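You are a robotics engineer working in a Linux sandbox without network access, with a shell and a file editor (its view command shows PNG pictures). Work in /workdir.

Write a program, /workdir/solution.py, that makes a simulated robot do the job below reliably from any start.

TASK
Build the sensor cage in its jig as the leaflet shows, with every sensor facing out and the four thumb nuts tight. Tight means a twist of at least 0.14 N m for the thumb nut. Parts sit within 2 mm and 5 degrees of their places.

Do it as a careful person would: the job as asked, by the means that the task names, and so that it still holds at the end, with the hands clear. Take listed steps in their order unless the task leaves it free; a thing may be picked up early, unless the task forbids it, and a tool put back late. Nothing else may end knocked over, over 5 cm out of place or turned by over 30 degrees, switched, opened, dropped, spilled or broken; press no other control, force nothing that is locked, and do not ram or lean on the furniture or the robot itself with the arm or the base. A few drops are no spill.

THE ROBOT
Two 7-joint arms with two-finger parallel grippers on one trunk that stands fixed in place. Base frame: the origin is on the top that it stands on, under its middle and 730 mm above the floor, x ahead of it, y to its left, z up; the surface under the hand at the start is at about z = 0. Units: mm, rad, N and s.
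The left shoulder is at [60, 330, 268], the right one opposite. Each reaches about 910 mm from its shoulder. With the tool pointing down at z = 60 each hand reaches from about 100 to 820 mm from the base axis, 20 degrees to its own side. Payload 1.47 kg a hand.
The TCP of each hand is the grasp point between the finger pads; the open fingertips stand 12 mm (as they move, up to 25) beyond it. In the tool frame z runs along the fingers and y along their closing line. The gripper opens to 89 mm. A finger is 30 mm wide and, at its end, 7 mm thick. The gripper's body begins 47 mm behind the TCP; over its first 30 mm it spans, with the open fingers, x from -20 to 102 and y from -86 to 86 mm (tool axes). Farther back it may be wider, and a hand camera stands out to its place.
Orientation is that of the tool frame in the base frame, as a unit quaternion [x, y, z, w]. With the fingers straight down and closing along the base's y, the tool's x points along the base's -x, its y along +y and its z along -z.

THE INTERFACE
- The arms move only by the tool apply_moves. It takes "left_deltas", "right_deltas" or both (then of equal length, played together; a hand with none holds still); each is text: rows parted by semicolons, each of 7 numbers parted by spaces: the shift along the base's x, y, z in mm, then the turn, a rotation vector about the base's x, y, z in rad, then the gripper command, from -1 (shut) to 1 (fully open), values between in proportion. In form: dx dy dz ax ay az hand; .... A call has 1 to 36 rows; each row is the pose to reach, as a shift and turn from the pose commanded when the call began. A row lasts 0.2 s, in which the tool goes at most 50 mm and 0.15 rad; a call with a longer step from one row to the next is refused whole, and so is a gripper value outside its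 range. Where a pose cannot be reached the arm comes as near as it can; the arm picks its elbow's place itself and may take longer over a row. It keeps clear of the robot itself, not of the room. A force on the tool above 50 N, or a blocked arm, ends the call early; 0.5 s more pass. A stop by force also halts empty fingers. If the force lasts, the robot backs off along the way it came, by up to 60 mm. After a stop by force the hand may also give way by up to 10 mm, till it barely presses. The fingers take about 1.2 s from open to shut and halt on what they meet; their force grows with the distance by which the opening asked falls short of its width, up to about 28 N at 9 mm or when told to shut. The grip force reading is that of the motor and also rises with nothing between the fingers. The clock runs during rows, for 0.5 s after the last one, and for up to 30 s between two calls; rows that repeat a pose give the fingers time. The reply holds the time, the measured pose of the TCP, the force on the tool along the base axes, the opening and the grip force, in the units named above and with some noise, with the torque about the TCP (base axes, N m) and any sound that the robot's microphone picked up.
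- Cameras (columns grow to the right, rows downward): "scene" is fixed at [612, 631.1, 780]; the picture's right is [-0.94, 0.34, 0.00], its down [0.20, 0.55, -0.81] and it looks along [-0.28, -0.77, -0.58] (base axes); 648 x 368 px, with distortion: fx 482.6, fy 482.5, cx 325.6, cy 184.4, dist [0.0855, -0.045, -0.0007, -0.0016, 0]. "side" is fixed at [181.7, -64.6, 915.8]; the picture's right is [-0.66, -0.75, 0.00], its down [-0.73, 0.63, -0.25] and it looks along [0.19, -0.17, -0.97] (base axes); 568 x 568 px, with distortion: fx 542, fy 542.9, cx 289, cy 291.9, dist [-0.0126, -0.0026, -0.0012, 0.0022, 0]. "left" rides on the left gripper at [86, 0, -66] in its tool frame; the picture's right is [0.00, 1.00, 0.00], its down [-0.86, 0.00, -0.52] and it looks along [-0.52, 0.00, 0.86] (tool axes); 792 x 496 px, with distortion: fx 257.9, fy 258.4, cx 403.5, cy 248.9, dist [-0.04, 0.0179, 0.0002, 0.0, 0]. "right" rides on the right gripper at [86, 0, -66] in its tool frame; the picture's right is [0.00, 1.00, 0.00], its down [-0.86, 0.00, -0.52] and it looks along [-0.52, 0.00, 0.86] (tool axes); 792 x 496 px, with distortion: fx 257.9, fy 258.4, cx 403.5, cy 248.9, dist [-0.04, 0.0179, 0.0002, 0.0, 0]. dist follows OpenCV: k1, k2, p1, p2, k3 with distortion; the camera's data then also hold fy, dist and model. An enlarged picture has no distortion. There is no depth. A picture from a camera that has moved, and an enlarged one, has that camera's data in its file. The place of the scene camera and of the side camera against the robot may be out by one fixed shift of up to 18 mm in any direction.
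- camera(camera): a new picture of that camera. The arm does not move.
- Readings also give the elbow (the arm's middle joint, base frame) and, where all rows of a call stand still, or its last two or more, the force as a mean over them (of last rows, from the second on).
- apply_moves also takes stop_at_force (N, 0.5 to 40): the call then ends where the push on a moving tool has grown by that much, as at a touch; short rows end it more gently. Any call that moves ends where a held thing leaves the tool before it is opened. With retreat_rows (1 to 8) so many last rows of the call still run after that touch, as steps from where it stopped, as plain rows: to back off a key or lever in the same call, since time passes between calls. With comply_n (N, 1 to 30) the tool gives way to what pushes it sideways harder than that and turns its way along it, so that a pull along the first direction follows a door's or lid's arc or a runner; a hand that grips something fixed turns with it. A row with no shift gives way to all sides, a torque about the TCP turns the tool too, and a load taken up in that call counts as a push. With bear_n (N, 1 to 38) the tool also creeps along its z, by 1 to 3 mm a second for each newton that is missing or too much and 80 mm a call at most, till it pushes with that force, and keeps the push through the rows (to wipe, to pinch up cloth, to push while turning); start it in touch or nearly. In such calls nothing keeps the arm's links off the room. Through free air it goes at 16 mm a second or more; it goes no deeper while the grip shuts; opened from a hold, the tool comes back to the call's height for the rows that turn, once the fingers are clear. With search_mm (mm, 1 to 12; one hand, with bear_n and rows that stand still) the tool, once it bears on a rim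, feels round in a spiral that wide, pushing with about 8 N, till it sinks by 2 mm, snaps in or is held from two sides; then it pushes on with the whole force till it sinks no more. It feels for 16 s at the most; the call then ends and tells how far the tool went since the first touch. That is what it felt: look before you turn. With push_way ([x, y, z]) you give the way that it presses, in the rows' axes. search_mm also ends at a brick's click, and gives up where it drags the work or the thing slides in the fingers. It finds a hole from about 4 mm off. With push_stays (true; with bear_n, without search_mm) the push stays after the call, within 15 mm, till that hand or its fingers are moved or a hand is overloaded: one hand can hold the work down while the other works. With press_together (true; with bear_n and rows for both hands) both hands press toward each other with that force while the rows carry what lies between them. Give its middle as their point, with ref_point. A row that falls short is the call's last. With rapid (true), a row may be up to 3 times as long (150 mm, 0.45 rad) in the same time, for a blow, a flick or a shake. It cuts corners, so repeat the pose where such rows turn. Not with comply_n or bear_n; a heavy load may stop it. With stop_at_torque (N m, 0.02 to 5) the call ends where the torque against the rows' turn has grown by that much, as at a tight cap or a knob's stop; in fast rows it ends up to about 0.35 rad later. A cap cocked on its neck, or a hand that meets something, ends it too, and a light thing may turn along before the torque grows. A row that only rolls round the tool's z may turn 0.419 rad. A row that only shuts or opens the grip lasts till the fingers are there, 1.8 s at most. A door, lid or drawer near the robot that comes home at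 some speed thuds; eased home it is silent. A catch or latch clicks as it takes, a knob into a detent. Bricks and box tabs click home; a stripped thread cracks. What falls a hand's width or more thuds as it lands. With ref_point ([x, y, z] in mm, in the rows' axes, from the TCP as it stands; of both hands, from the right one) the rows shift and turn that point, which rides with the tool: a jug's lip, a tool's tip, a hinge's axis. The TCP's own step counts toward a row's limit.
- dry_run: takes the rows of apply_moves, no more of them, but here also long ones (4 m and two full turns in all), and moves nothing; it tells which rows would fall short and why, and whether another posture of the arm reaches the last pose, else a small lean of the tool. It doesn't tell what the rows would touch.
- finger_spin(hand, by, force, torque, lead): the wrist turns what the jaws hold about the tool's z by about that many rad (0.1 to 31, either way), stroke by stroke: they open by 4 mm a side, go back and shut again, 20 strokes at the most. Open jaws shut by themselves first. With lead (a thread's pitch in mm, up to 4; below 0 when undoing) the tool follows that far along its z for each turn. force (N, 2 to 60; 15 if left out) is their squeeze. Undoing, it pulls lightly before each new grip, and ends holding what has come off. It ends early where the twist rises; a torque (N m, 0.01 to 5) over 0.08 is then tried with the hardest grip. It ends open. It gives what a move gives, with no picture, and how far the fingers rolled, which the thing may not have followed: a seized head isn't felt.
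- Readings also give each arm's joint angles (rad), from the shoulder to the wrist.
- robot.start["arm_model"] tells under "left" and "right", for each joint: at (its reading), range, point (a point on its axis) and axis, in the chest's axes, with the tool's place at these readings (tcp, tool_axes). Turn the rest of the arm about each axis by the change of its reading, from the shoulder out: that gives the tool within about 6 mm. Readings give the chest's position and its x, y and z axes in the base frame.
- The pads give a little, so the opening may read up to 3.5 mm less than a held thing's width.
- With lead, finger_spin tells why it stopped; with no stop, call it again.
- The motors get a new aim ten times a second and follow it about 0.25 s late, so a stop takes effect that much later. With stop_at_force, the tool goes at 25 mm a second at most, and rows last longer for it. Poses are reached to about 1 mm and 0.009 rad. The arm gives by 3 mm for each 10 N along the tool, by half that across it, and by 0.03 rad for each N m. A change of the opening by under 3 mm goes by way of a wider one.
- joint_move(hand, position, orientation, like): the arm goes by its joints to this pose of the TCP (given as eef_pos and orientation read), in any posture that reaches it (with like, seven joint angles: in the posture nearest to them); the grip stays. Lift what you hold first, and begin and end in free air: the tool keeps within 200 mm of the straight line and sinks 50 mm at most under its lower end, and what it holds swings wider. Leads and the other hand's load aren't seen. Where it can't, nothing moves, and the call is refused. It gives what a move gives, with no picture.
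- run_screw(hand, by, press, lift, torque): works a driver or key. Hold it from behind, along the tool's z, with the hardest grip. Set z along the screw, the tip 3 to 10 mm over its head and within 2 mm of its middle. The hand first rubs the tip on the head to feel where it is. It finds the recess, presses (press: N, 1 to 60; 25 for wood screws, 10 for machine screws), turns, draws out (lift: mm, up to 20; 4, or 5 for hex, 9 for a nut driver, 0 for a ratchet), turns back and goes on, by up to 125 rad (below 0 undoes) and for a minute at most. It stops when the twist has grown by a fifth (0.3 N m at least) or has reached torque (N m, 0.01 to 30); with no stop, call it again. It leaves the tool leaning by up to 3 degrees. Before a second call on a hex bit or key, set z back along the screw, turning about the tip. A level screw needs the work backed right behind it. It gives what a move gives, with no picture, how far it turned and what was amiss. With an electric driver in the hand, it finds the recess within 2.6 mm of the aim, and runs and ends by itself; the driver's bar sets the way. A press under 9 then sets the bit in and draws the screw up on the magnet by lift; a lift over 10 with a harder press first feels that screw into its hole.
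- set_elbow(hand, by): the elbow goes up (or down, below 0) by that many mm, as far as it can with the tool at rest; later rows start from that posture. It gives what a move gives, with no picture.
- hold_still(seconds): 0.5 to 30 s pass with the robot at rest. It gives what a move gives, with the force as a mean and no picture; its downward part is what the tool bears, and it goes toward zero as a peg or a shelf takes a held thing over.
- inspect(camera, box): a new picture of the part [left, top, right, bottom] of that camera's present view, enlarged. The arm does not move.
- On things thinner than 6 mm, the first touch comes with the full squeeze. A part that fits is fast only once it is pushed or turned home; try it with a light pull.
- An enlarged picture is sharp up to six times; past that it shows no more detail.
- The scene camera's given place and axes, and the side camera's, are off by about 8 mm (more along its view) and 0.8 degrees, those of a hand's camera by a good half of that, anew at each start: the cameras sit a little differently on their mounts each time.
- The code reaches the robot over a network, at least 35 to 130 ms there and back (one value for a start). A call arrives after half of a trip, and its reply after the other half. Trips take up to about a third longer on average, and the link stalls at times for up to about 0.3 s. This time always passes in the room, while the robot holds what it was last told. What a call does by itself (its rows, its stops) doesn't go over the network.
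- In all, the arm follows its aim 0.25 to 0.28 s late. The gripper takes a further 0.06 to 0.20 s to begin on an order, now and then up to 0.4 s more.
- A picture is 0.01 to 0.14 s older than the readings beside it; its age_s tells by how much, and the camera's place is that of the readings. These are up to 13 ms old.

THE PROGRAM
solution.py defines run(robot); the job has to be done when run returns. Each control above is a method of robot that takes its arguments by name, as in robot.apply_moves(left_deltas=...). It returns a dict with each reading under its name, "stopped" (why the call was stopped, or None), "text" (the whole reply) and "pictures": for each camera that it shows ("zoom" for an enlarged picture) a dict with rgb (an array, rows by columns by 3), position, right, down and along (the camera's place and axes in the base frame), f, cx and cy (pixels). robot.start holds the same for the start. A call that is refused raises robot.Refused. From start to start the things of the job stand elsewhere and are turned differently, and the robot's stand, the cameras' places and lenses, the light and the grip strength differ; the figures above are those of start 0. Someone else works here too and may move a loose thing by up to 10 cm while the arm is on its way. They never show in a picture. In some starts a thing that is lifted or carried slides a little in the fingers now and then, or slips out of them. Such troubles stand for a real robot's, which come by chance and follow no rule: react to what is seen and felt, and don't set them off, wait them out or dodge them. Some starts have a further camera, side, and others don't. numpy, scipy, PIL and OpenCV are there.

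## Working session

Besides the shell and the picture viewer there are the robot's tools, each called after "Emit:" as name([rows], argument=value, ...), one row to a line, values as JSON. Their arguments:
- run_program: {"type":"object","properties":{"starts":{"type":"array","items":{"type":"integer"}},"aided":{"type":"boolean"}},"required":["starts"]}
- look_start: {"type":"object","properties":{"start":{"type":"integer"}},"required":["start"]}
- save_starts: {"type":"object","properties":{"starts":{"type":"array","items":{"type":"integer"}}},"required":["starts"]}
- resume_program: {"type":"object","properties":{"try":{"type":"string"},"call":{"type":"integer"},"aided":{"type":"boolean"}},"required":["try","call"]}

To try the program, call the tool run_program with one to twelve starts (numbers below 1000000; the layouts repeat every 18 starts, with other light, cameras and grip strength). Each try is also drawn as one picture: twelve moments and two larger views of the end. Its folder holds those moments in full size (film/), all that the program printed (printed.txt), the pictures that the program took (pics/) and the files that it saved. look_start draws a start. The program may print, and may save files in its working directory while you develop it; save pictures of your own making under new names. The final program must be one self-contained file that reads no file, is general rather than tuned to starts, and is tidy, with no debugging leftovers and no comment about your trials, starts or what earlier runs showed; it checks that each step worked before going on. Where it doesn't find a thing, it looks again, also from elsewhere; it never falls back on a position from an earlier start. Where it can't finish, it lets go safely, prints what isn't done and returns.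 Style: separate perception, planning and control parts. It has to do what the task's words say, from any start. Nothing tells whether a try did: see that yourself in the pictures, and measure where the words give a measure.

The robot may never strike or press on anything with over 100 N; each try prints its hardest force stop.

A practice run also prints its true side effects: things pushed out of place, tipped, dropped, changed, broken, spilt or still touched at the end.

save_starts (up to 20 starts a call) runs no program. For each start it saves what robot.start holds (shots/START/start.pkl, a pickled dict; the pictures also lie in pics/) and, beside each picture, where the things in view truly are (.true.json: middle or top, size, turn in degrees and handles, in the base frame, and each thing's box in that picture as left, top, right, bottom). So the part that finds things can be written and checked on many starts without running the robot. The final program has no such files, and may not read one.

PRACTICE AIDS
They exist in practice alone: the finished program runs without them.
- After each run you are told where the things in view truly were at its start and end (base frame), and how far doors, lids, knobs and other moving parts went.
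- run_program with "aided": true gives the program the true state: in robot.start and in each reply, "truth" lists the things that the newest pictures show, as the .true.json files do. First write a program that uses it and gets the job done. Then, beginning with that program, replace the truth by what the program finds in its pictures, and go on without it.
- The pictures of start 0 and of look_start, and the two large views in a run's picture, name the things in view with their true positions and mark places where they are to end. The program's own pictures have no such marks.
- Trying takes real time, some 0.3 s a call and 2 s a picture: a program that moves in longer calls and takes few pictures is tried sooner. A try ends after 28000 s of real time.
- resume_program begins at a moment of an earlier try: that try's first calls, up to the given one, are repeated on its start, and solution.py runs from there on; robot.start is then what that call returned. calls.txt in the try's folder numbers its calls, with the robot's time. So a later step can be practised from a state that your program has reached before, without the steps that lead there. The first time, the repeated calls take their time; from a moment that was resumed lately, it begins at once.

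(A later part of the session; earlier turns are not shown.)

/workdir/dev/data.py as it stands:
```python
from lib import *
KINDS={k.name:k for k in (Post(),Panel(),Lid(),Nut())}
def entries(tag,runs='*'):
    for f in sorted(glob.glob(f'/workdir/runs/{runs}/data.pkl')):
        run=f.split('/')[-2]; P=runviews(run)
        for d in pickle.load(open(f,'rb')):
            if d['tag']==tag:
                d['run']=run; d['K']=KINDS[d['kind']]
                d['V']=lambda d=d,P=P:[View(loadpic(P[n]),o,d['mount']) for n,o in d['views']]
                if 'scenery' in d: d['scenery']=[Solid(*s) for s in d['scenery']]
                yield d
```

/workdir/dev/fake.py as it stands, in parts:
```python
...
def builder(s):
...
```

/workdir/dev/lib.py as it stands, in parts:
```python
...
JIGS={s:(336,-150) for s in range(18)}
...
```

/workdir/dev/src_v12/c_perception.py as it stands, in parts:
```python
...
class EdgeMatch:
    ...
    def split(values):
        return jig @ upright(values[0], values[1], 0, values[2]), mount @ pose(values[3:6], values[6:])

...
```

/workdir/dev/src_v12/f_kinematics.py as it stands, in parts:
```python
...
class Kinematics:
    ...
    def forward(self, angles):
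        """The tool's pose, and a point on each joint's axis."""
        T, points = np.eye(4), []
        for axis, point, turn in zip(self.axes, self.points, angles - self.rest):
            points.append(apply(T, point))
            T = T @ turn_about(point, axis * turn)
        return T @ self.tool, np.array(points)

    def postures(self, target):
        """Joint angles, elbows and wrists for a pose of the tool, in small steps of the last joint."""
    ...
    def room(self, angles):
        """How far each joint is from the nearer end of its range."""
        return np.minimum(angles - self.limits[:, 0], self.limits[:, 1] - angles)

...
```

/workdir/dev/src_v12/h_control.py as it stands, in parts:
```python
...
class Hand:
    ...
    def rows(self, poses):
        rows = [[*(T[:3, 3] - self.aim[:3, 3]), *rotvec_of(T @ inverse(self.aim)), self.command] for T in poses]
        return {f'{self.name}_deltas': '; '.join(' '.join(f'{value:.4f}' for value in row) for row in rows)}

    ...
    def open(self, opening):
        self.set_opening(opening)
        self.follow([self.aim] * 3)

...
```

Emit:
run_program(starts=[200,202,203,205,206,207,208,210])

```text
start 200: the program ran to its end; ended at 971 s after 446 calls; force stops 0; side effects: none; picture: runs/039_start200/film.png
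truly, at the start (base frame, mm): corner post middle [386.0, 80.0, 46.0], turned -92.0 degrees; sensor panel middle [286.0, -360.0, 41.0], turned -105.0 degrees; corner post middle [384.0, 32.0, 46.0], turned -92.0 degrees; sensor panel middle [321.0, -369.0, 41.0], turned -105.0 degrees; corner post middle [438.0, 77.0, 46.0], turned -92.0 degrees; sensor panel middle [356.0, -378.0, 41.0], turned -105.0 degrees; corner post middle [436.0, 29.0, 46.0], turned -92.0 degrees; sensor panel middle [390.0, -388.0, 41.0], turned -105.0 degrees; slip ring panel middle [185.0, -357.0, 17.0], turned 173.0 degrees; thumb nut middle [266.0, 23.0, 14.0], turned -105.0 degrees; thumb nut middle [468.0, -102.0, 6.0], turned 115.0 degrees; thumb nut middle [445.0, -29.0, 6.0], turned -85.0 degrees; thumb nut middle [475.0, -277.0, 6.0], turned -133.0 degrees; panel rack middle [341.0, -375.0, 10.0], turned -105.0 degrees; tape measure middle [516.0, -435.0, 33.0], turned -170.0 degrees; cage base middle [336.0, -150.0, 52.0], turned -90.0 degrees
truly, at the end (base frame, mm): corner post middle [292.0, -106.0, 48.0], turned -89.0 degrees; sensor panel middle [286.0, -360.0, 41.0], turned -105.0 degrees; corner post middle [292.0, -194.0, 48.0], turned -93.0 degrees; sensor panel middle [403.0, -282.0, 3.0], turned 135.0 degrees; corner post middle [380.0, -194.0, 48.0], turned -92.0 degrees; sensor panel middle [383.0, -150.0, 50.0], turned 89.0 degrees; corner post middle [380.0, -106.0, 48.0], turned -89.0 degrees; sensor panel middle [290.0, -149.0, 50.0], turned -91.0 degrees; slip ring panel middle [185.0, -357.0, 17.0], turned 173.0 degrees; thumb nut middle [266.0, 23.0, 14.0], turned -105.0 degrees; thumb nut middle [468.0, -102.0, 6.0], turned 115.0 degrees; thumb nut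 middle [445.0, -29.0, 6.0], turned -85.0 degrees; thumb nut middle [475.0, -277.0, 6.0], turned -133.0 degrees; cage base middle [336.0, -150.0, 52.0], turned -90.0 degrees; panel rack middle [341.0, -375.0, 10.0], turned -105.0 degrees; tape measure middle [516.0, -435.0, 33.0], turned -170.0 degrees
A sensor panel slipped out of the fingers.
Trouble with a sensor panel: the fingers did not get there.
Trouble with a sensor panel: the fingers did not get there.
Trouble with a sensor panel: the hand did not get through.
Trouble with a sensor panel: the fingers did not get there.
Trouble with a sensor panel: the hand did not get through.
Trouble with a sensor panel: the fingers did not get there.
raceback (most recent call last):
  File "solution.py", line 2328, in run
    try: _run(_Spy(robot))
         ~~~~^^^^^^^^^^^^^
  File "solution.py", line 2357, in _x
    for k in b.kinds[:3]: b.fit_all(k)
                          ~~~~~~~~~^^^
  File "solution.py", line 2163, in fit_all
    raise Trouble(f'a {kind.name} could not be fitted')
<run_path>.Trouble: a sensor panel could not be fitted

real 1671 s; cpu 318 troubles 8 blocked 1 hardest press of base, trunk or arm so far: 80 N

start 202: the program ran to its end; ended at 910 s after 510 calls; force stops 0; side effects: none; picture: runs/039_start202/film.png
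truly, at the start (base frame, mm): corner post middle [307.0, 34.0, 46.0], turned -85.0 degrees; sensor panel middle [413.0, -292.0, 41.0], turned -110.0 degrees; corner post middle [311.0, -14.0, 46.0], turned -85.0 degrees; sensor panel middle [447.0, -304.0, 41.0], turned -110.0 degrees; corner post middle [359.0, 38.0, 46.0], turned -85.0 degrees; sensor panel middle [481.0, -317.0, 41.0], turned -110.0 degrees; corner post middle [363.0, -10.0, 46.0], turned -85.0 degrees; sensor panel middle [515.0, -329.0, 41.0], turned -110.0 degrees; slip ring panel middle [246.0, -350.0, 17.0], turned -96.0 degrees; thumb nut middle [231.0, -138.0, 6.0], turned -45.0 degrees; thumb nut middle [304.0, -252.0, 6.0], turned -82.0 degrees; thumb nut middle [206.0, 92.0, 6.0], turned -110.0 degrees; thumb nut middle [150.0, -265.0, 6.0], turned -156.0 degrees; tape measure middle [516.0, -435.0, 33.0], turned -170.0 degrees; panel rack middle [467.0, -312.0, 10.0], turned -110.0 degrees; cage base middle [336.0, -150.0, 52.0], turned -90.0 degrees
truly, at the end (base frame, mm): corner post middle [293.0, -105.0, 48.0], turned -91.0 degrees; sensor panel middle [337.0, -196.0, 50.0], turned 0.0 degrees; corner post middle [380.0, -193.0, 48.0], turned -90.0 degrees; sensor panel middle [337.0, -103.0, 50.0], turned 180.0 degrees; corner post middle [381.0, -106.0, 48.0], turned 90.0 degrees; sensor panel middle [290.0, -149.0, 50.0], turned -91.0 degrees; corner post middle [292.0, -193.0, 48.0], turned -90.0 degrees; sensor panel middle [383.0, -150.0, 50.0], turned 90.0 degrees; slip ring panel middle [337.0, -149.0, 103.0], turned -90.0 degrees; thumb nut middle [231.0, -138.0, 6.0], turned -45.0 degrees; thumb nut middle [304.0, -252.0, 6.0], turned -82.0 degrees; thumb nut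 middle [206.0, 92.0, 6.0], turned -110.0 degrees; thumb nut middle [150.0, -265.0, 6.0], turned -156.0 degrees; cage base middle [336.0, -150.0, 52.0], turned -90.0 degrees; voltage regulator middle [341.0, 242.0, 20.0], turned 0.0 degrees; gyro module middle [407.0, 242.0, 15.0], turned -90.0 degrees
A sensor panel slipped out of the fingers.
Trouble with a sensor panel: it is no longer there.
A slip ring panel slipped out of the fingers.
real 1327 s; cpu 165 troubles 3 blocked 0

start 203: the program ran to its end; ended at 1253 s after 575 calls; force stops 0; side effects: none; picture: runs/039_start203/film.png
truly, at the start (base frame, mm): corner post middle [355.0, 39.0, 46.0], turned -100.0 degrees; sensor panel middle [312.0, -319.0, 41.0], turned -89.0 degrees; corner post middle [346.0, -9.0, 46.0], turned -100.0 degrees; sensor panel middle [348.0, -318.0, 41.0], turned -89.0 degrees; corner post middle [406.0, 29.0, 46.0], turned -100.0 degrees; sensor panel middle [384.0, -318.0, 41.0], turned -89.0 degrees; corner post middle [398.0, -18.0, 46.0], turned -100.0 degrees; sensor panel middle [420.0, -317.0, 41.0], turned -89.0 degrees; slip ring panel middle [171.0, -224.0, 17.0], turned -15.0 degrees; thumb nut middle [443.0, -226.0, 6.0], turned 146.0 degrees; thumb nut middle [520.0, -165.0, 6.0], turned 173.0 degrees; thumb nut middle [459.0, -19.0, 6.0], turned -145.0 degrees; thumb nut middle [174.0, -39.0, 6.0], turned 133.0 degrees; peg board middle [329.0, 19.0, 12.0], turned -100.0 degrees; motor driver module middle [407.0, 188.0, 21.0], turned 0.0 degrees; cage base middle [336.0, -150.0, 52.0], turned -90.0 degrees
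truly, at the end (base frame, mm): corner post middle [380.0, -105.0, 48.0], turned -90.0 degrees; sensor panel middle [336.0, -103.0, 51.0], turned 180.0 degrees; corner post middle [291.0, -194.0, 48.0], turned -90.0 degrees; sensor panel middle [340.0, -137.0, 13.0], turned -64.0 degrees; corner post middle [380.0, -194.0, 48.0], turned -91.0 degrees; sensor panel middle [382.0, -149.0, 51.0], turned 90.0 degrees; corner post middle [291.0, -105.0, 48.0], turned -90.0 degrees; sensor panel middle [289.0, -150.0, 50.0], turned -90.0 degrees; slip ring panel middle [171.0, -224.0, 17.0], turned -15.0 degrees; thumb nut middle [443.0, -226.0, 6.0], turned 146.0 degrees; thumb nut middle [520.0, -165.0, 6.0], turned 173.0 degrees; thumb nut middle [459.0, -19.0, 6.0], turned -145.0 degrees; panel rack middle [366.0, -318.0, 10.0], turned -89.0 degrees; cage base middle [336.0, -150.0, 52.0], turned -90.0 degrees; tape measure middle [516.0, -435.0, 33.0], turned -170.0 degrees; voltage regulator middle [341.0, 242.0, 20.0], turned 0.0 degrees
Trouble with a sensor panel: it is not where it was expected.
A sensor panel slipped out of the fingers.
Trouble with a sensor panel: there is no way to carry it.
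Trouble with a sensor panel: it is not where it was expected.
Trouble with a sensor panel: it is not where it was expected.
Trouble with a sensor panel: it is not where it was expected.
Trouble with a sensor panel: it is not where it was expected.
Trouble with a sensor panel: it is not where it was expected.
Trouble with a sensor panel: it is not where it was expected.
Trouble with a sensor panel: there is no way to carry it.
Trouble with a sensor panel: it is not where it was expected.
Trouble with a sensor panel: it is not where it was expected.
raceback (most recent call last):
  File "solution.py", line 2328, in run
    try: _run(_Spy(robot))
         ~~~~^^^^^^^^^^^^^
  File "solution.py", line 2357, in _x
    for k in b.kinds[:3]: b.fit_all(k)
                          ~~~~~~~~~^^^
  File "solution.py", line 2163, in fit_all
    raise Trouble(f'a {kind.name} could not be fitted')
<run_path>.Trouble: a sensor panel could not be fitted

real 2825 s; cpu 1010 troubles 13 blocked 0

start 205: the program ran to its end; ended at 1091 s after 535 calls; force stops 0; side effects: none; picture: runs/039_start205/film.png
truly, at the start (base frame, mm): corner post middle [320.0, 47.0, 46.0], turned -67.0 degrees; sensor panel middle [391.0, -299.0, 41.0], turned -93.0 degrees; corner post middle [339.0, 2.0, 46.0], turned -67.0 degrees; sensor panel middle [427.0, -301.0, 41.0], turned -93.0 degrees; corner post middle [368.0, 67.0, 46.0], turned -67.0 degrees; sensor panel middle [463.0, -303.0, 41.0], turned -93.0 degrees; corner post middle [387.0, 22.0, 46.0], turned -67.0 degrees; sensor panel middle [499.0, -305.0, 41.0], turned -93.0 degrees; slip ring panel middle [269.0, -355.0, 17.0], turned 164.0 degrees; thumb nut middle [233.0, -234.0, 6.0], turned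 153.0 degrees; thumb nut middle [170.0, 51.0, 6.0], turned 85.0 degrees; thumb nut middle [161.0, -117.0, 6.0], turned 0.0 degrees; thumb nut middle [451.0, 58.0, 6.0], turned 147.0 degrees; motor driver module middle [407.0, 188.0, 21.0], turned 0.0 degrees; purple blade fuse middle [341.0, 188.0, 19.0], turned -90.0 degrees; orange blade fuse middle [275.0, 188.0, 19.0], turned -90.0 degrees
truly, at the end (base frame, mm): corner post middle [380.0, -106.0, 48.0], turned -88.0 degrees; sensor panel middle [336.0, -196.0, 50.0], turned 0.0 degrees; corner post middle [380.0, -194.0, 48.0], turned -91.0 degrees; sensor panel middle [331.0, -127.0, 31.0], turned -48.0 degrees; corner post middle [292.0, -105.0, 48.0], turned -90.0 degrees; sensor panel middle [289.0, -150.0, 50.0], turned -90.0 degrees; corner post middle [292.0, -194.0, 48.0], turned -88.0 degrees; sensor panel middle [382.0, -150.0, 50.0], turned 90.0 degrees; slip ring panel middle [269.0, -355.0, 17.0], turned 164.0 degrees; thumb nut middle [233.0, -234.0, 6.0], turned 153.0 degrees; thumb nut middle [170.0, 51.0, 6.0], turned 85.0 degrees; thumb nut middle [161.0, -117.0, 6.0], turned 0.0 degrees; thumb nut middle [451.0, 58.0, 6.0], turned 147.0 degrees; panel rack middle [447.0, -302.0, 10.0], turned -93.0 degrees; cage base middle [336.0, -150.0, 52.0], turned -90.0 degrees; tape measure middle [516.0, -435.0, 33.0], turned -170.0 degrees
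A sensor panel slipped out of the fingers.
Trouble with a sensor panel: it is not where it was expected.
Trouble with a sensor panel: the fingers did not shut on it.
Trouble with a sensor panel: it is not where it was expected.
Trouble with a sensor panel: the fingers did not shut on it.
Trouble with a sensor panel: it is not where it was expected.
Trouble with a sensor panel: it is not where it was expected.
Trouble with a sensor panel: it is not where it was expected.
Trouble with a sensor panel: it is not where it was expected.
Trouble with a sensor panel: the fingers did not shut on it.
Trouble with a sensor panel: it is not where it was expected.
Trouble with a sensor panel: it is not where it was expected.
raceback (most recent call last):
  File "solution.py", line 2328, in run
    try: _run(_Spy(robot))
         ~~~~^^^^^^^^^^^^^
  File "solution.py", line 2357, in _x
    for k in b.kinds[:3]: b.fit_all(k)
                          ~~~~~~~~~^^^
  File "solution.py", line 2163, in fit_all
    raise Trouble(f'a {kind.name} could not be fitted')
<run_path>.Trouble: a sensor panel could not be fitted

real 2605 s; cpu 817 troubles 13 blocked 0

start 206: the program ran to its end; ended at 840 s after 415 calls; force stops 0; side effects: none; picture: runs/039_start206/film.png
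truly, at the start (base frame, mm): corner post middle [420.0, -146.0, 46.0], turned -97.0 degrees; sensor panel middle [327.0, -563.0, 41.0], turned -83.0 degrees; corner post middle [414.0, -194.0, 46.0], turned -97.0 degrees; sensor panel middle [362.0, -558.0, 41.0], turned -83.0 degrees; corner post middle [471.0, -152.0, 46.0], turned -97.0 degrees; sensor panel middle [398.0, -554.0, 41.0], turned -83.0 degrees; corner post middle [466.0, -200.0, 46.0], turned -97.0 degrees; sensor panel middle [434.0, -549.0, 41.0], turned -83.0 degrees; slip ring panel middle [167.0, -468.0, 17.0], turned -167.0 degrees; thumb nut middle [474.0, -303.0, 6.0], turned 66.0 degrees; thumb nut middle [214.0, -350.0, 6.0], turned -106.0 degrees; thumb nut middle [227.0, -208.0, 6.0], turned 157.0 degrees; thumb nut middle [472.0, -258.0, 6.0], turned -152.0 degrees; motor driver module middle [407.0, -12.0, 21.0], turned 0.0 degrees; gyro module middle [407.0, 42.0, 15.0], turned -90.0 degrees; purple blade fuse middle [341.0, -12.0, 19.0], turned -90.0 degrees
truly, at the end (base frame, mm): corner post middle [380.0, -394.0, 48.0], turned -91.0 degrees; sensor panel middle [337.0, -304.0, 50.0], turned 180.0 degrees; corner post middle [292.0, -394.0, 48.0], turned -92.0 degrees; sensor panel middle [300.0, -370.0, 49.0], turned -34.0 degrees; corner post middle [381.0, -306.0, 48.0], turned -90.0 degrees; sensor panel middle [290.0, -350.0, 50.0], turned -90.0 degrees; corner post middle [292.0, -306.0, 48.0], turned -90.0 degrees; sensor panel middle [383.0, -351.0, 50.0], turned 90.0 degrees; slip ring panel middle [167.0, -468.0, 17.0], turned -167.0 degrees; thumb nut middle [474.0, -303.0, 6.0], turned 66.0 degrees; thumb nut middle [214.0, -350.0, 6.0], turned -106.0 degrees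; thumb nut middle [227.0, -208.0, 6.0], turned 157.0 degrees; thumb nut middle [472.0, -258.0, 6.0], turned -152.0 degrees; cage base middle [336.0, -350.0, 52.0], turned -90.0 degrees; panel rack middle [383.0, -556.0, 10.0], turned -83.0 degrees; red blade fuse middle [368.0, 378.0, 19.0], turned 0.0 degrees
A sensor panel slipped out of the fingers.
Trouble with a sensor panel: it is not where it was expected.
Trouble with a sensor panel: it is not where it was expected.
Trouble with a sensor panel: it is not where it was expected.
Trouble with a sensor panel: it is not where it was expected.
Trouble with a sensor panel: it is not where it was expected.
Trouble with a sensor panel: it is not where it was expected.
Trouble with a sensor panel: it is not where it was expected.
Trouble with a sensor panel: it is not where it was expected.
raceback (most recent call last):
  File "solution.py", line 2328, in run
    try: _run(_Spy(robot))
         ~~~~^^^^^^^^^^^^^
  File "solution.py", line 2357, in _x
    for k in b.kinds[:3]: b.fit_all(k)
                          ~~~~~~~~~^^^
  File "solution.py", line 2163, in fit_all
    raise Trouble(f'a {kind.name} could not be fitted')
<run_path>.Trouble: a sensor panel could not be fitted

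real 2427 s; cpu 792 troubles 10 blocked 0

start 207: the program ran to its end; ended at 852 s after 446 calls; force stops 0; side effects: none; picture: runs/039_start207/film.png
truly, at the start (base frame, mm): corner post middle [460.0, 21.0, 46.0], turned -89.0 degrees; sensor panel middle [418.0, -301.0, 41.0], turned -95.0 degrees; corner post middle [461.0, -27.0, 46.0], turned -89.0 degrees; sensor panel middle [454.0, -305.0, 41.0], turned -95.0 degrees; corner post middle [512.0, 22.0, 46.0], turned -89.0 degrees; sensor panel middle [490.0, -308.0, 41.0], turned -95.0 degrees; corner post middle [513.0, -26.0, 46.0], turned -89.0 degrees; sensor panel middle [526.0, -312.0, 41.0], turned -95.0 degrees; slip ring panel middle [168.0, -228.0, 17.0], turned -1.0 degrees; thumb nut middle [361.0, 84.0, 6.0], turned -159.0 degrees; thumb nut middle [268.0, -317.0, 6.0], turned -69.0 degrees; thumb nut middle [303.0, 59.0, 6.0], turned 37.0 degrees; thumb nut middle [231.0, -17.0, 6.0], turned 111.0 degrees; tape measure middle [516.0, -435.0, 33.0], turned -170.0 degrees; panel rack middle [475.0, -307.0, 10.0], turned -95.0 degrees; purple blade fuse middle [341.0, 188.0, 19.0], turned -90.0 degrees
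truly, at the end (base frame, mm): corner post middle [380.0, -195.0, 48.0], turned -90.0 degrees; sensor panel middle [336.0, -197.0, 50.0], turned 0.0 degrees; corner post middle [291.0, -195.0, 48.0], turned -90.0 degrees; sensor panel middle [574.0, -83.0, 23.0], turned 173.0 degrees; corner post middle [379.0, -106.0, 48.0], turned -90.0 degrees; sensor panel middle [289.0, -150.0, 50.0], turned -90.0 degrees; corner post middle [291.0, -106.0, 48.0], turned -90.0 degrees; sensor panel middle [382.0, -150.0, 50.0], turned 90.0 degrees; slip ring panel middle [168.0, -228.0, 17.0], turned -1.0 degrees; thumb nut middle [361.0, 84.0, 6.0], turned -159.0 degrees; thumb nut middle [268.0, -317.0, 6.0], turned -69.0 degrees; thumb nut middle [303.0, 59.0, 6.0], turned 37.0 degrees; thumb nut middle [231.0, -17.0, 6.0], turned 111.0 degrees; panel rack middle [474.0, -306.0, 10.0], turned -94.0 degrees; cage base middle [336.0, -150.0, 52.0], turned -90.0 degrees; tape measure middle [516.0, -435.0, 33.0], turned -170.0 degrees
A sensor panel slipped out of the fingers.
Trouble with a sensor panel: it is not where it was expected.
Trouble with a sensor panel: it is not where it was expected.
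Trouble with a sensor panel: it is not where it was expected.
Trouble with a sensor panel: it is not where it was expected.
Trouble with a sensor panel: it is not where it was expected.
Trouble with a sensor panel: it is not where it was expected.
Trouble with a sensor panel: the fingers did not shut on it.
raceback (most recent call last):
  File "solution.py", line 2328, in run
    try: _run(_Spy(robot))
         ~~~~^^^^^^^^^^^^^
  File "solution.py", line 2357, in _x
    for k in b.kinds[:3]: b.fit_all(k)
                          ~~~~~~~~~^^^
  File "solution.py", line 2163, in fit_all
    raise Trouble(f'a {kind.name} could not be fitted')
<run_path>.Trouble: a sensor panel could not be fitted

real 1472 s; cpu 244 troubles 9 blocked 0

start 208: the program ran to its end; ended at 1138 s after 545 calls; force stops 0; side effects: none; picture: runs/039_start208/film.png
truly, at the start (base frame, mm): corner post middle [462.0, -183.0, 46.0], turned -90.0 degrees; sensor panel middle [413.0, -530.0, 41.0], turned -94.0 degrees; corner post middle [461.0, -231.0, 46.0], turned -90.0 degrees; sensor panel middle [449.0, -532.0, 41.0], turned -94.0 degrees; corner post middle [514.0, -183.0, 46.0], turned -90.0 degrees; sensor panel middle [485.0, -534.0, 41.0], turned -94.0 degrees; corner post middle [513.0, -231.0, 46.0], turned -90.0 degrees; sensor panel middle [521.0, -536.0, 41.0], turned -94.0 degrees; slip ring panel middle [146.0, -462.0, 17.0], turned -130.0 degrees; thumb nut middle [288.0, -487.0, 6.0], turned -178.0 degrees; thumb nut middle [520.0, -56.0, 6.0], turned 80.0 degrees; thumb nut middle [190.0, -314.0, 6.0], turned 100.0 degrees; thumb nut middle [252.0, -398.0, 6.0], turned 24.0 degrees; panel rack middle [470.0, -533.0, 10.0],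 turned -94.0 degrees; tape measure middle [516.0, -635.0, 33.0], turned -170.0 degrees; motor driver module middle [407.0, -12.0, 21.0], turned 0.0 degrees
truly, at the end (base frame, mm): corner post middle [380.0, -394.0, 48.0], turned -89.0 degrees; sensor panel middle [337.0, -304.0, 50.0], turned 180.0 degrees; corner post middle [293.0, -394.0, 48.0], turned -92.0 degrees; sensor panel middle [337.0, -397.0, 50.0], turned 0.0 degrees; corner post middle [381.0, -306.0, 48.0], turned -90.0 degrees; sensor panel middle [290.0, -350.0, 50.0], turned -90.0 degrees; corner post middle [292.0, -306.0, 48.0], turned -90.0 degrees; sensor panel middle [383.0, -350.0, 50.0], turned 90.0 degrees; slip ring panel middle [337.0, -351.0, 103.0], turned 90.0 degrees; thumb nut middle [289.0, -486.0, 6.0], turned -177.0 degrees; thumb nut middle [520.0, -56.0, 6.0], turned 80.0 degrees; thumb nut middle [190.0, -314.0, 6.0], turned 100.0 degrees; thumb nut middle [252.0, -398.0, 6.0], turned 24.0 degrees; cage base middle [337.0, -350.0, 52.0], turned -90.0 degrees; red blade fuse middle [368.0, 378.0, 19.0], turned 0.0 degrees; round buzzer middle [314.0, 378.0, 19.0], turned -90.0 degrees
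A sensor panel slipped out of the fingers.
Trouble with a sensor panel: it is not where it was expected.
Trouble with a sensor panel: it is not where it was expected.
A slip ring panel slipped out of the fingers.
Trouble with a slip ring panel: it is not where it was expected.
real 1818 s; cpu 324 troubles 5 blocked 0

start 210: the program ran to its end; ended at 946 s after 451 calls; force stops 0; side effects: none; picture: runs/039_start210/film.png
truly, at the start (base frame, mm): corner post middle [272.0, -108.0, 46.0], turned -94.0 degrees; sensor panel middle [264.0, -545.0, 41.0], turned -88.0 degrees; corner post middle [270.0, -156.0, 46.0], turned -94.0 degrees; sensor panel middle [300.0, -544.0, 41.0], turned -88.0 degrees; corner post middle [324.0, -111.0, 46.0], turned -94.0 degrees; sensor panel middle [336.0, -543.0, 41.0], turned -88.0 degrees; corner post middle [321.0, -159.0, 46.0], turned -94.0 degrees; sensor panel middle [372.0, -541.0, 41.0], turned -88.0 degrees; slip ring panel middle [109.0, -465.0, 17.0], turned 148.0 degrees; thumb nut middle [433.0, -126.0, 6.0], turned -81.0 degrees; thumb nut middle [182.0, -40.0, 6.0], turned -151.0 degrees; thumb nut middle [403.0, -337.0, 6.0], turned -2.0 degrees; thumb nut middle [135.0, -219.0, 6.0], turned 86.0 degrees; tape measure middle [466.0, -585.0, 33.0], turned -170.0 degrees; panel rack middle [321.0, -543.0, 10.0], turned -88.0 degrees; motor driver module middle [357.0, 38.0, 21.0], turned 0.0 degrees
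truly, at the end (base frame, mm): corner post middle [330.0, -344.0, 48.0], turned -92.0 degrees; sensor panel middle [287.0, -254.0, 52.0], turned 180.0 degrees; corner post middle [242.0, -343.0, 48.0], turned -89.0 degrees; sensor panel middle [285.0, -269.0, 14.0], turned -96.0 degrees; corner post middle [331.0, -256.0, 48.0], turned -90.0 degrees; sensor panel middle [240.0, -299.0, 50.0], turned -90.0 degrees; corner post middle [242.0, -256.0, 48.0], turned -90.0 degrees; sensor panel middle [333.0, -300.0, 50.0], turned 90.0 degrees; slip ring panel middle [109.0, -465.0, 17.0], turned 148.0 degrees; thumb nut middle [433.0, -126.0, 6.0], turned -81.0 degrees; thumb nut middle [182.0, -40.0, 6.0], turned -151.0 degrees; thumb nut middle [403.0, -337.0, 6.0], turned -2.0 degrees; thumb nut middle [135.0, -219.0, 6.0], turned 86.0 degrees; cage base middle [286.0, -300.0, 52.0], turned -90.0 degrees; peg board middle [249.0, -131.0, 12.0], turned -94.0 degrees; red blade fuse middle [318.0, 428.0, 19.0], turned 0.0 degrees
A sensor panel slipped out of the fingers.
Trouble with a sensor panel: the fingers did not shut on it.
Trouble with a sensor panel: it is not where it was expected.
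Trouble with a sensor panel: it is not where it was expected.
Trouble with a sensor panel: it is not where it was expected.
Trouble with a sensor panel: it is not where it was expected.
Trouble with a sensor panel: it is not where it was expected.
Trouble with a sensor panel: it is not where it was expected.
Trouble with a sensor panel: it is not where it was expected.
Trouble with a sensor panel: it is not where it was expected.
Trouble with a sensor panel: it is not where it was expected.
raceback (most recent call last):
  File "solution.py", line 2328, in run
    try: _run(_Spy(robot))
         ~~~~^^^^^^^^^^^^^
  File "solution.py", line 2357, in _x
    for k in b.kinds[:3]: b.fit_all(k)
                          ~~~~~~~~~^^^
  File "solution.py", line 2163, in fit_all
    raise Trouble(f'a {kind.name} could not be fitted')
<run_path>.Trouble: a sensor panel could not be fitted

real 2488 s; cpu 802 troubles 12 blocked 0
```

```bash
cd /workdir/dev; for s in 200 205 206 207 210; do echo "## $s"; ./sl 039_start$s | cut -c1-190 | head -9; done; grep -n -B3 -A3 "was blocked" ../runs/039_start200/log.txt | sed -E 's/ +/ /g' | cut -c1-420; grep "did not get\|get through" -B3 ../runs/039_start200/log.txt | grep "SHORT\|stopped" | sed -E 's/ +/ /g' | cut -c1-420 | head -8
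```

```text
## 200
T325:  staged H 184,-190,5 288,-362,41 
346 L34 184,-191,6 z0.6,-0.8,0.0 s0.71 P22.37 w78.6@0,0,56 T359: pick>approach the fingers did not get there H 184,-191,6 286,-360,39 
385 L36 185,-192,7 z0.6,-0.8,0.0 s0.69 P27.74 w78.6@0,0,56 T401: pick>approach the fingers did not get there H 184,-191,6 286,-362,39 
427 L38 184,-192,6 z0.6,-0.8,0.0 s0.68 P31.32 w78.6@0,0,56 BLOCKED433 T434: pick>approach the hand did not get through H 184,-191,6 286,-362,39 
459 L39 185,-192,7 z0.6,-0.8,0.0 s0.70 P36.29 w78.6@0,0,56 T475: pick>approach the fingers did not get there H 184,-191,6 286,-361,38 
501 L41 185,-192,7 z0.6,-0.8,0.0 s0.70 P38.86 w78.6@0,0,56 T510: pick>approach the hand did not get through H 184,-191,6 286,-362,38 
534 L42 184,-192,7 z0.6,-0.8,0.0 s0.71 P41.85 w70.0@0,0,35 D None 380,-309,6 z0.7,0.7,0.0 
573 L45 403,-282,6 z0.7,0.7,0.0 s0.70 P20.71 w78.6@0,0,56 T586: pick>approach the fingers did not get there T587:  a sensor panel could not be fitted 
## 205
T335:  staged H 332,-127,31 392,-299,43 T352: examine it is not where it was expected H 332,-127,32 392,-299,41 
373 L34 332,-128,33 z0.7,0.7,-0.1 s0.74 P48.01 w2.0@0,0,62 T385: pick the fingers did not shut on it H 386,-155,45 392,-299,42 
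408 L36 386,-154,44 z0.1,-0.2,-1.0 s0.43 T409: examine it is not where it was expected H 332,-127,32 392,-301,39 
432 L37 332,-127,33 z0.7,0.7,-0.1 s0.82 P50.23 w2.0@0,0,62 T444: pick the fingers did not shut on it H 390,-297,41 428,-301,41 
467 L39 392,-299,41 z-0.0,-0.0,1.0 s0.80 P4.81 w2.0@0,0,62 D 2 336,-194,16 z0.0,0.0,1.0 
507 L43 336,-193,50 z0.0,0.0,1.0 s0.77 
515 L44 417,-289,38 z-0.1,0.0,1.0 s0.31 T516: examine it is not where it was expected H 428,-301,41 
538 L45 437,-296,35 z0.1,-0.0,1.0 s0.36 T539: examine it is not where it was expected H 463,-314,45 
561 L46 469,-308,38 z0.3,0.1,0.9 s0.30 T562: examine it is not where it was expected H 435,-293,40 
## 206
T312:  staged H 303,-369,49 327,-562,40 T329: examine it is not where it was expected H 327,-564,39 364,-558,41 
351 L34 329,-562,41 z-0.0,-0.0,1.0 s0.82 P6.06 w2.0@0,0,62 D 0 337,-306,16 z0.0,0.0,1.0 
387 L38 337,-306,50 z0.0,-0.0,1.0 s0.77 
396 L39 366,-549,46 z-0.1,-0.0,1.0 s0.28 T397: examine it is not where it was expected H 405,-549,44 
419 L40 404,-543,49 z0.0,-0.0,1.0 s0.31 T420: examine it is not where it was expected H 406,-547,40 
441 L41 401,-548,36 z0.1,-0.0,1.0 s0.40 T442: examine it is not where it was expected H 375,-541,40 
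463 L42 366,-545,40 z0.1,0.0,1.0 s0.42 T464: examine it is not where it was expected H 364,-558,41 
486 L43 367,-553,46 z-0.1,-0.0,1.0 s0.29 T487: examine it is not where it was expected H 340,-269,-1 
508 L44 329,-264,-8 z-0.1,1.0,-0.2 s0.09 T509: examine it is not where it was expected H 301,-365,52 T526: examine it is not where it was expected H T542:  a sensor panel could not be fitted
## 207
T332:  staged H 422,-288,42 421,-302,41 
353 L34 421,-302,39 z-0.1,-0.0,1.0 s0.57 P5.28 w2.0@0,0,62 D 2 336,-194,16 z0.0,0.0,1.0 
395 L38 336,-195,50 z-0.0,0.0,1.0 s0.67 
403 L39 437,-292,45 z-0.0,-0.0,1.0 s0.29 T404: examine it is not where it was expected H 457,-306,41 
426 L40 449,-293,37 z0.0,0.0,1.0 s0.33 T427: examine it is not where it was expected H 521,-314,29 
450 L41 521,-304,22 z-0.5,0.0,0.9 s0.42 T451: examine it is not where it was expected H 464,-303,45 
473 L42 465,-297,38 z0.4,0.0,0.9 s0.41 T474: examine it is not where it was expected H 492,-294,41 
497 L43 501,-287,40 z-0.0,0.0,1.0 s0.35 T498: examine it is not where it was expected H 428,-288,35 
521 L44 432,-290,30 z0.5,-0.0,0.9 s0.44 T522: examine it is not where it was expected H 456,-318,40 
## 210
T308:  staged H 283,-275,14 266,-541,37 
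329 L34 284,-275,16 z1.0,-0.1,0.0 s0.51 P37.46 w27.3@0,4,35 T342: pick the fingers did not shut on it H 285,-269,15 266,-541,42 T361: examine it is not where it was expected H 232,-304,31 26
400 L36 267,-546,41 z0.0,-0.0,1.0 s0.73 P8.46 w2.0@0,0,62 D 0 286,-256,16 z0.0,0.0,1.0 
436 L40 287,-256,52 z-0.0,-0.0,1.0 s0.73 
444 L41 298,-538,34 z-0.3,-0.0,0.9 s0.41 T445: examine it is not where it was expected H 244,124,48 
466 L42 243,123,43 z0.6,-0.1,0.8 s0.14 T467: examine it is not where it was expected H 517,-470,39 
488 L43 509,-466,43 z0.2,0.2,1.0 s0.17 T489: examine it is not where it was expected H 337,-526,42 
512 L44 337,-526,42 z-0.0,-0.0,1.0 s0.26 T513: examine it is not where it was expected H 287,-214,2 
534 L45 289,-219,6 z-0.1,-1.0,-0.1 s0.19 T535: examine it is not where it was expected H 305,115,38 
430- PLAN 31.32 17.25 [ 191.71 -202.74 20.85] yaw -55.2 up [ 9.61 -13.94] w 78.6 [ 0. 0. 56.] [-0.05 -1.13 0.33 2.96 0.56 1.48 0.93] 46s
431-326 642s joint pick>approach>travel [ 200. -215.3 168.4] F [ 0.1 -0.7 0.6] T [ 0.04 0. -0.01] w 4.8 0.1 el -305 [-0.04 -1.13 0.32 2.96 0.55 1.47 0.93] 
432-327 645s apply pick>approach {'stop_at_force': 8} [ 200.4 -214.9 116.9] F [ 0.5 -0.5 0.5] T [ 0. -0.02 -0.01] w 86.7 0.2 el -311 
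433:328 647s apply pick>approach {'stop_at_force': 8} [ 203.9 -219.5 118. ] F [ 0.2 0.5 -0.2] T [ 0.02 -0.02 0.02] w 86.7 0.0 el -354 stopped in row 1 (right hand): the arm was blocked (forearm on something outside); the commanded pose is now the measured one 
434- TROUBLE pick>approach the hand did not get through
435-329 648s joint hunt>hunt [ 203.9 -219.6 117.8] F [-0.2 -0.6 -0.4] T [ 0.02 0.01 -0.01] w 86.7 0.0 el -318 [ 0.03 -1.03 0.34 3.08 0.59 1.25 0.93] 
436-330 650s apply hunt>hunt [ 204.3 -220.3 151. ] F [ 0.7 -0.7 0.3] T [ 0.01 -0.03 0. ] w 86.7 0.0 el -316 
268 479s apply pick>approach {'stop_at_force': 6} [ 199.7 -214.1 39.8] F [-1.2 0. -0.1] T [ 0.01 -0.09 -0.02] w 87.3 0.0 el -326 stopped in row 8 (right hand): the force on the tool changed by as much as was asked; the commanded pose now lies on the row's line, as far along as the tool got 
300 566s apply pick>approach {'stop_at_force': 6} [ 201.9 -217. 33.4] F [-0.3 -2.5 0.3] T [ 0.07 -0.07 -0.15] w 86.7 0.2 el -327 stopped in row 3 (right hand): the force on the tool changed by as much as was asked; the commanded pose now lies on the row's line, as far along as the tool got 
328 647s apply pick>approach {'stop_at_force': 8} [ 203.9 -219.5 118. ] F [ 0.2 0.5 -0.2] T [ 0.02 -0.02 0.02] w 86.7 0.0 el -354 stopped in row 1 (right hand): the arm was blocked (forearm on something outside); the commanded pose is now the measured one 
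358 740s apply pick>approach {'stop_at_force': 6} [ 202.9 -218.2 34.8] F [-0.4 -0.8 0.1] T [ 0.07 -0.05 -0.13] w 86.8 0.1 el -327 stopped in row 2 (right hand): the force on the tool changed by as much as was asked; the commanded pose now lies on the row's line, as far along as the tool got 
386 819s apply pick>approach {'stop_at_force': 8} [ 200.7 -215.8 86.3] F [ 0.1 0.4 -0.1] T [ 0.01 0. -0.02] w 86.6 0.0 el -319 SHORT: right hand out of reach, approached as far as the arm can: row 1 (row 1: the arm would meet the robot's body; short by 17.0 mm and 0.0 rad)
387 820s apply pick>approach {'stop_at_force': 8} [ 200.7 -215.8 86.3] F [-0.3 -0.1 -0.5] T [ 0.02 0.02 -0.01] w 86.6 0.0 el -320 SHORT: right hand out of reach, approached as far as the arm can: row 1 (row 1: the arm would meet the robot's body; short by 16.0 mm and 0.0 rad)
388 820s apply pick>approach {'stop_at_force': 8} [ 200.7 -215.8 86.3] F [-0.8 -0.3 0.5] T [-0.03 -0.03 0.01] w 86.6 0.0 el -320 SHORT: right hand out of reach, approached as far as the arm can: row 1 (row 1: the arm would meet the robot's body; short by 17.0 mm and 0.0 rad)
445 969s apply pick>approach {'stop_at_force': 6} [ 426.6 -260.6 44.9] F [-0.5 1.2 0.4] T [0.03 0. 0. ] w 86.9 0.1 el -239 stopped in row 6 (right hand): the force on the tool changed by as much as was asked; the commanded pose now lies on the row's line, as far along as the tool got 
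```

```bash
cd /workdir/dev; for s in 202 208; do echo "## $s"; ./sl 039_start$s | cut -c1-170 | head -12; grep "push_home {'stop_at_force': 5}" ../runs/039_start$s/log.txt | sed -E 's/ +/ /g' | cut -c1-170; done
cat > t55.py <<'EOF'
from data import *
from fake import builder
import re
b=builder(2); rows=[]
for f in sorted(glob.glob('/workdir/runs/03[1-9]*/log.txt')):
    L=open(f).read().split('\n'); lay=int(f.split('start')[1].split('/')[0])%18; b.space.middle=np.r_[JIGS[lay],0.]; tr=False
    for i,l in enumerate(L):
        tr=tr or 'TROUBLE' in l
        m=re.search(r'PLAN \S+ \S+ \[([^\]]*)\] yaw (\S+) up \[([^\]]*)\] w (\S+) \[[^\]]*\] \[([^\]]*)\]',l)
        if not m: continue
        q=np.array(m[5].split(),float); T=b.arm.forward(q)[0]; T[:3,3]=np.array(m[1].split(),float)
        if q[3]<2.7: continue
        A,E,_=b.arm.postures(T)
        if not len(A): continue
        k=np.abs(A-q).max(1).argmin(); j=i+1
        while j<len(L) and 'STEP' not in L[j] and 'DELIVER' not in L[j] and 'hunt' not in L[j]: j+=1
        el=[int(x) for s in L[i:j] for x in re.findall(r' el (-?\d+)',s)]
        rows.append((round(b.arm.room(A)[k,3],2),f[14:26],m[4],T[:2,3].round(),'q2',A[k,1].round(2),'plan',int(E[k,1]-JIGS[lay][1]),'min',min(el)-JIGS[lay][1],'jump',int(np.diff(el).min()),'BLOCK'*any('blocked' in s for s in L[i:j]),'rec'*tr))
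rows.sort(key=first); print(len(rows))
for r in rows[:14]+[r for r in rows[14:] if r[-2] or r[9]<-205]: print(*r)
EOF
python t55.py
```

```text
## 202
T339:  staged H 335,-161,28 414,-292,40 
360 L34 336,-161,29 z0.8,-0.4,-0.4 s0.67 P27.38 w27.3@0,4,35 T370: pick>approach it is no longer there H 336,-161,28 415,-293,39 
395 L35 337,-161,29 z-0.8,0.4,0.4 s0.66 P31.04 w27.3@0,4,35 D None 337,-74,0 z-0.0,-0.3,1.0 
431 L38 338,-88,41 z0.0,-0.3,0.9 s0.81 P6.2 w2.0@0,0,62 D 0 337,-106,16 z0.0,0.0,1.0 
473 L42 337,-106,50 z0.0,-0.0,1.0 s0.76 
481 L43 415,-291,41 z-0.0,0.0,1.0 s0.79 P4.71 w2.0@0,0,62 D 2 336,-194,16 z0.0,0.0,1.0 
521 L47 338,-194,50 z0.0,0.0,1.0 s0.71 
529 L48 246,-350,17 z-0.0,0.0,1.0 s0.57 P4.23 w22.0@0,0,19 D 0 336,-150,86 z0.0,0.0,1.0 T550:  staged H 338,-297,16 
574 L51 339,-297,16 z-0.2,-0.5,-0.9 s0.73 P40.48 w44.0@0,0,3 D None 480,-200,32 z0.0,0.5,-0.9 
607 L54 479,-192,17 z-0.1,0.5,-0.9 s0.68 P20.3 w2.0@0,46,1 D None 480,-192,0 z0.0,0.0,1.0 
635 L57 484,-181,17 z0.0,0.0,1.0 s0.63 P1.23 w22.0@0,0,19 D 0 336,-150,86 z0.0,0.0,1.0 
670 L61 337,-149,103 z-0.0,0.0,1.0 s0.64 
## 208
T308:  staged H 416,-530,42 486,-233,14 
329 L34 416,-530,41 z-0.0,0.0,1.0 s0.76 P5.45 w2.0@0,0,62 D 0 336,-306,16 z0.0,0.0,1.0 
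365 L38 337,-306,50 z-0.0,-0.0,1.0 s0.81 
373 L39 486,-234,14 z0.1,1.0,-0.0 s0.66 P19.98 w78.6@0,0,56 D 2 337,-394,16 z0.0,0.0,1.0 
412 L43 337,-394,50 z-0.0,0.0,1.0 s0.73 P33.17 w2.0@0,0,8 D None 485,-361,6 z0.0,1.0,0.0 
441 L46 485,-334,6 z0.1,1.0,-0.0 s0.27 T442: examine it is not where it was expected H 484,-347,5 
463 L47 484,-347,6 z-0.1,-1.0,0.0 s0.65 P21.94 w78.6@0,0,56 D 2 337,-394,16 z0.0,0.0,1.0 
505 L51 337,-394,51 z0.0,0.0,1.0 s0.70 P34.36 w2.0@0,0,8 D None 252,-121,6 z0.7,-0.7,0.0 
535 L54 273,-141,6 z0.7,-0.7,0.0 s0.29 T536: examine it is not where it was expected H 262,-131,6 
557 L55 263,-131,7 z0.7,-0.7,0.0 s0.71 P21.72 w78.6@0,0,56 D 2 337,-394,16 z0.0,0.0,1.0 
598 L59 337,-395,50 z-0.0,0.0,1.0 s0.71 
606 L60 146,-462,18 z-0.0,0.0,1.0 s0.61 P4.9 w22.0@0,0,19 D 0 337,-350,86 z0.0,0.0,1.0 T625:  staged H 240,-532,16 
295 549s apply deliver>insert>push_home {'stop_at_force': 5} [ 336.3 -382.2 114.5] F [ 0.3 2.19 -0.1 ] T [ 0.05 -0.01 -0.09] w 78.8 26.8 el -312 
296 552s apply deliver>insert>push_home {'stop_at_force': 5} [ 336.5 -374.8 114.1] F [-0.08 -3.25 0.74] T [-0.11 0.02 -0.08] w 78.8 26.0 el -312 
364 722s apply deliver>insert>push_home {'stop_at_force': 5} [ 337.3 -382.9 114.9] F [0.38 2.65 0.14] T [ 0.16 -0.04 -0.07] w 79.3 27.2 el -261 
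365 725s apply deliver>insert>push_home {'stop_at_force': 5} [ 336.3 -377.1 114.4] F [-0.02 -3.2 0.22] T [-0.11 0.03 -0.03] w 78.6 27.5 el -256 
435 912s apply deliver>insert>push_home {'stop_at_force': 5} [ 337. -381.8 114.5] F [0. 2.47 0.37] T [ 0.05 0.03 -0.09] w 78.8 27.6 el -294 
436 915s apply deliver>insert>push_home {'stop_at_force': 5} [ 336.8 -376. 114.3] F [-0.72 -2.28 0.21] T [-0.08 0.02 -0.01] w 78.8 27.2 el -290 
141
0.0 037_start201 2.0 [ 339. -397.] q2 -0.55 plan -108 min -205 jump -126 BLOCK rec
0.01 039_start200 78.6 [ 192. -203.] q2 -0.61 plan -130 min -204 jump -43 BLOCK rec
0.01 039_start200 78.6 [ 192. -203.] q2 -0.65 plan -122 min -170 jump -33  rec
0.02 037_start201 2.0 [ 307. -413.] q2 -0.66 plan -150 min -110 jump -5  rec
0.03 034_start205 19.3 [ 232. -234.] q2 -0.68 plan -116 min -208 jump -15  
0.03 034_start205 19.3 [ 232. -234.] q2 -0.67 plan -120 min -206 jump -11  rec
0.03 034_start208 19.3 [ 253. -398.] q2 -0.55 plan 135 min 17 jump -81  
0.07 034_start206 19.3 [ 214. -352.] q2 -0.38 plan 77 min 26 jump -48  
0.08 037_start201 2.0 [ 371. -386.] q2 -0.38 plan -129 min -147 jump -14  rec
0.09 037_start209 2.0 [ 286. -250.] q2 -0.6 plan -52 min -101 jump -7  rec
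0.09 039_start210 27.3 [ 284. -276.] q2 -0.44 plan 16 min -60 jump -11  rec
0.1 034_start205 19.3 [ 229. -230.] q2 -0.48 plan -122 min -183 jump -4  rec
0.1 034_start207 22.0 [ 166. -230.] q2 -0.75 plan -134 min -227 jump -25  rec
0.1 034_start208 22.0 [ 145. -461.] q2 -0.54 plan 43 min 73 jump -37  
0.11 034_start203 22.0 [ 170. -225.] q2 -0.76 plan -132 min -213 jump -15  
0.18 034_start201 19.3 [ 216. -150.] q2 -0.61 plan -114 min -210 jump -20  
0.28 038_start204 78.6 [207. -47.] q2 -0.33 plan -102 min -238 jump -44 BLOCK rec
```

```bash
cd /workdir/runs; for r in 034_start207:-355 034_start203:-355 038_start204:-375; do f=${r%:*}; t=${r#*:}; echo "## $f"; n=$(awk -v t=$t '{for(i=1;i<NF;i++) if($i=="el" && $(i+1)<t){print NR; exit}}' $f/log.txt); sed -n "$((n-4)),$((n+7))p" $f/log.txt | grep " el " | sed -E 's/ +/ /g; s/F \[[^]]*\] T \[[^]]*\]//; s/\{[^}]*\}//' | cut -c1-170; done
```

```text
## 034_start207
373 706s apply pick  [ 165.8 -230.3 55.6]  w 21.5 27.9 el -354 
374 707s apply pick [ 165.6 -230.4 55.5]  w 21.5 27.7 el -354 
375 708s apply pick>rise [ 164.6 -230.4 80.8]  w 21.5 27.5 el -370 
376 710s apply pick>rise [ 166.3 -230.2 104.9]  w 21.5 28.2 el -377 
377 711s joint pick>rise [ 166.5 -229.7 106.4]  w 21.5 28.2 el -316 [ 0.11 -1. 0.74 2.99 0.53 1.37 -0.5 ] 
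378 712s apply pick>rise [ 166.4 -229.6 141.4]  w 21.5 27.8 el -318 
379 713s apply pick>rise [ 165.7 -230.8 169.3]  w 21.5 28.4 el -318 
## 034_start203
309 572s apply pick [ 170.1 -224.8 36.7]  w 22.2 25.9 el -339 
310 574s apply pick  [ 169.9 -225.7 56.7]  w 22.2 25.4 el -350 
311 576s apply pick [ 169.8 -225.6 56.7]  w 22.2 25.4 el -350 
312 577s apply pick>rise [ 169.8 -225.2 81.7]  w 22.2 26.3 el -363 
313 578s joint pick>rise [ 170.7 -225.1 81.5]  w 22.2 26.1 el -325 [ 0.15 -0.87 0.8 3.01 0.54 1.21 -0.56] 
314 579s apply pick>rise [ 169.7 -224.7 106.3]  w 22.2 26.3 el -332 
315 580s apply pick>rise [ 169.6 -225.6 131.7]  w 22.2 25.8 el -333 
316 581s apply pick>rise [ 170.5 -225.5 156.8]  w 22.2 26.2 el -332 
317 582s apply pick>rise [ 170.3 -225.7 168.5]  w 22.2 25.6 el -331 
## 038_start204
518 1132s joint pick>approach>travel [208.2 -72.9 170.4]  w 4.9 0.0 el -342 [ 0.19 -1.08 0.64 2.99 1.2 1.13 -1.54] 
519 1132s joint pick>approach [207.8 -72.9 170. ]  w 4.9 0.1 el -331 [ 0.14 -1.11 0.68 2.99 1.22 1.17 -1.56] 
520 1135s apply pick>approach  [207.5 -73.4 145.2]  w 86.8 0.0 el -375 
521 1136s apply pick>approach  [209.7 -74.7 145.5]  w 86.8 0.0 el -388 stopped in row 1 (right hand): the arm was blocked (forearm on something outside); the commanded po
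522 1137s apply hunt>hunt [208. -76. 146.9]  w 86.8 0.1 el -375 stopped in row 2 (right hand): the arm was blocked (forearm on something outside); the commanded pose is n
523 1140s apply hunt>hunt [208. -76. 146.8]  w 4.4 0.0 el -375 
524 1141s apply hunt>hunt>look_round>ring>travel>rise [208.7 -75.2 171.1]  w 4.4 0.1 el -379 
525 1143s joint hunt>hunt>look_round>ring>travel [211.3 -31.6 239.7]  w 4.4 0.1 el -338 [ 0.29 -0.63 0.68 2.44 0.4 1.24 -2.87] 
```

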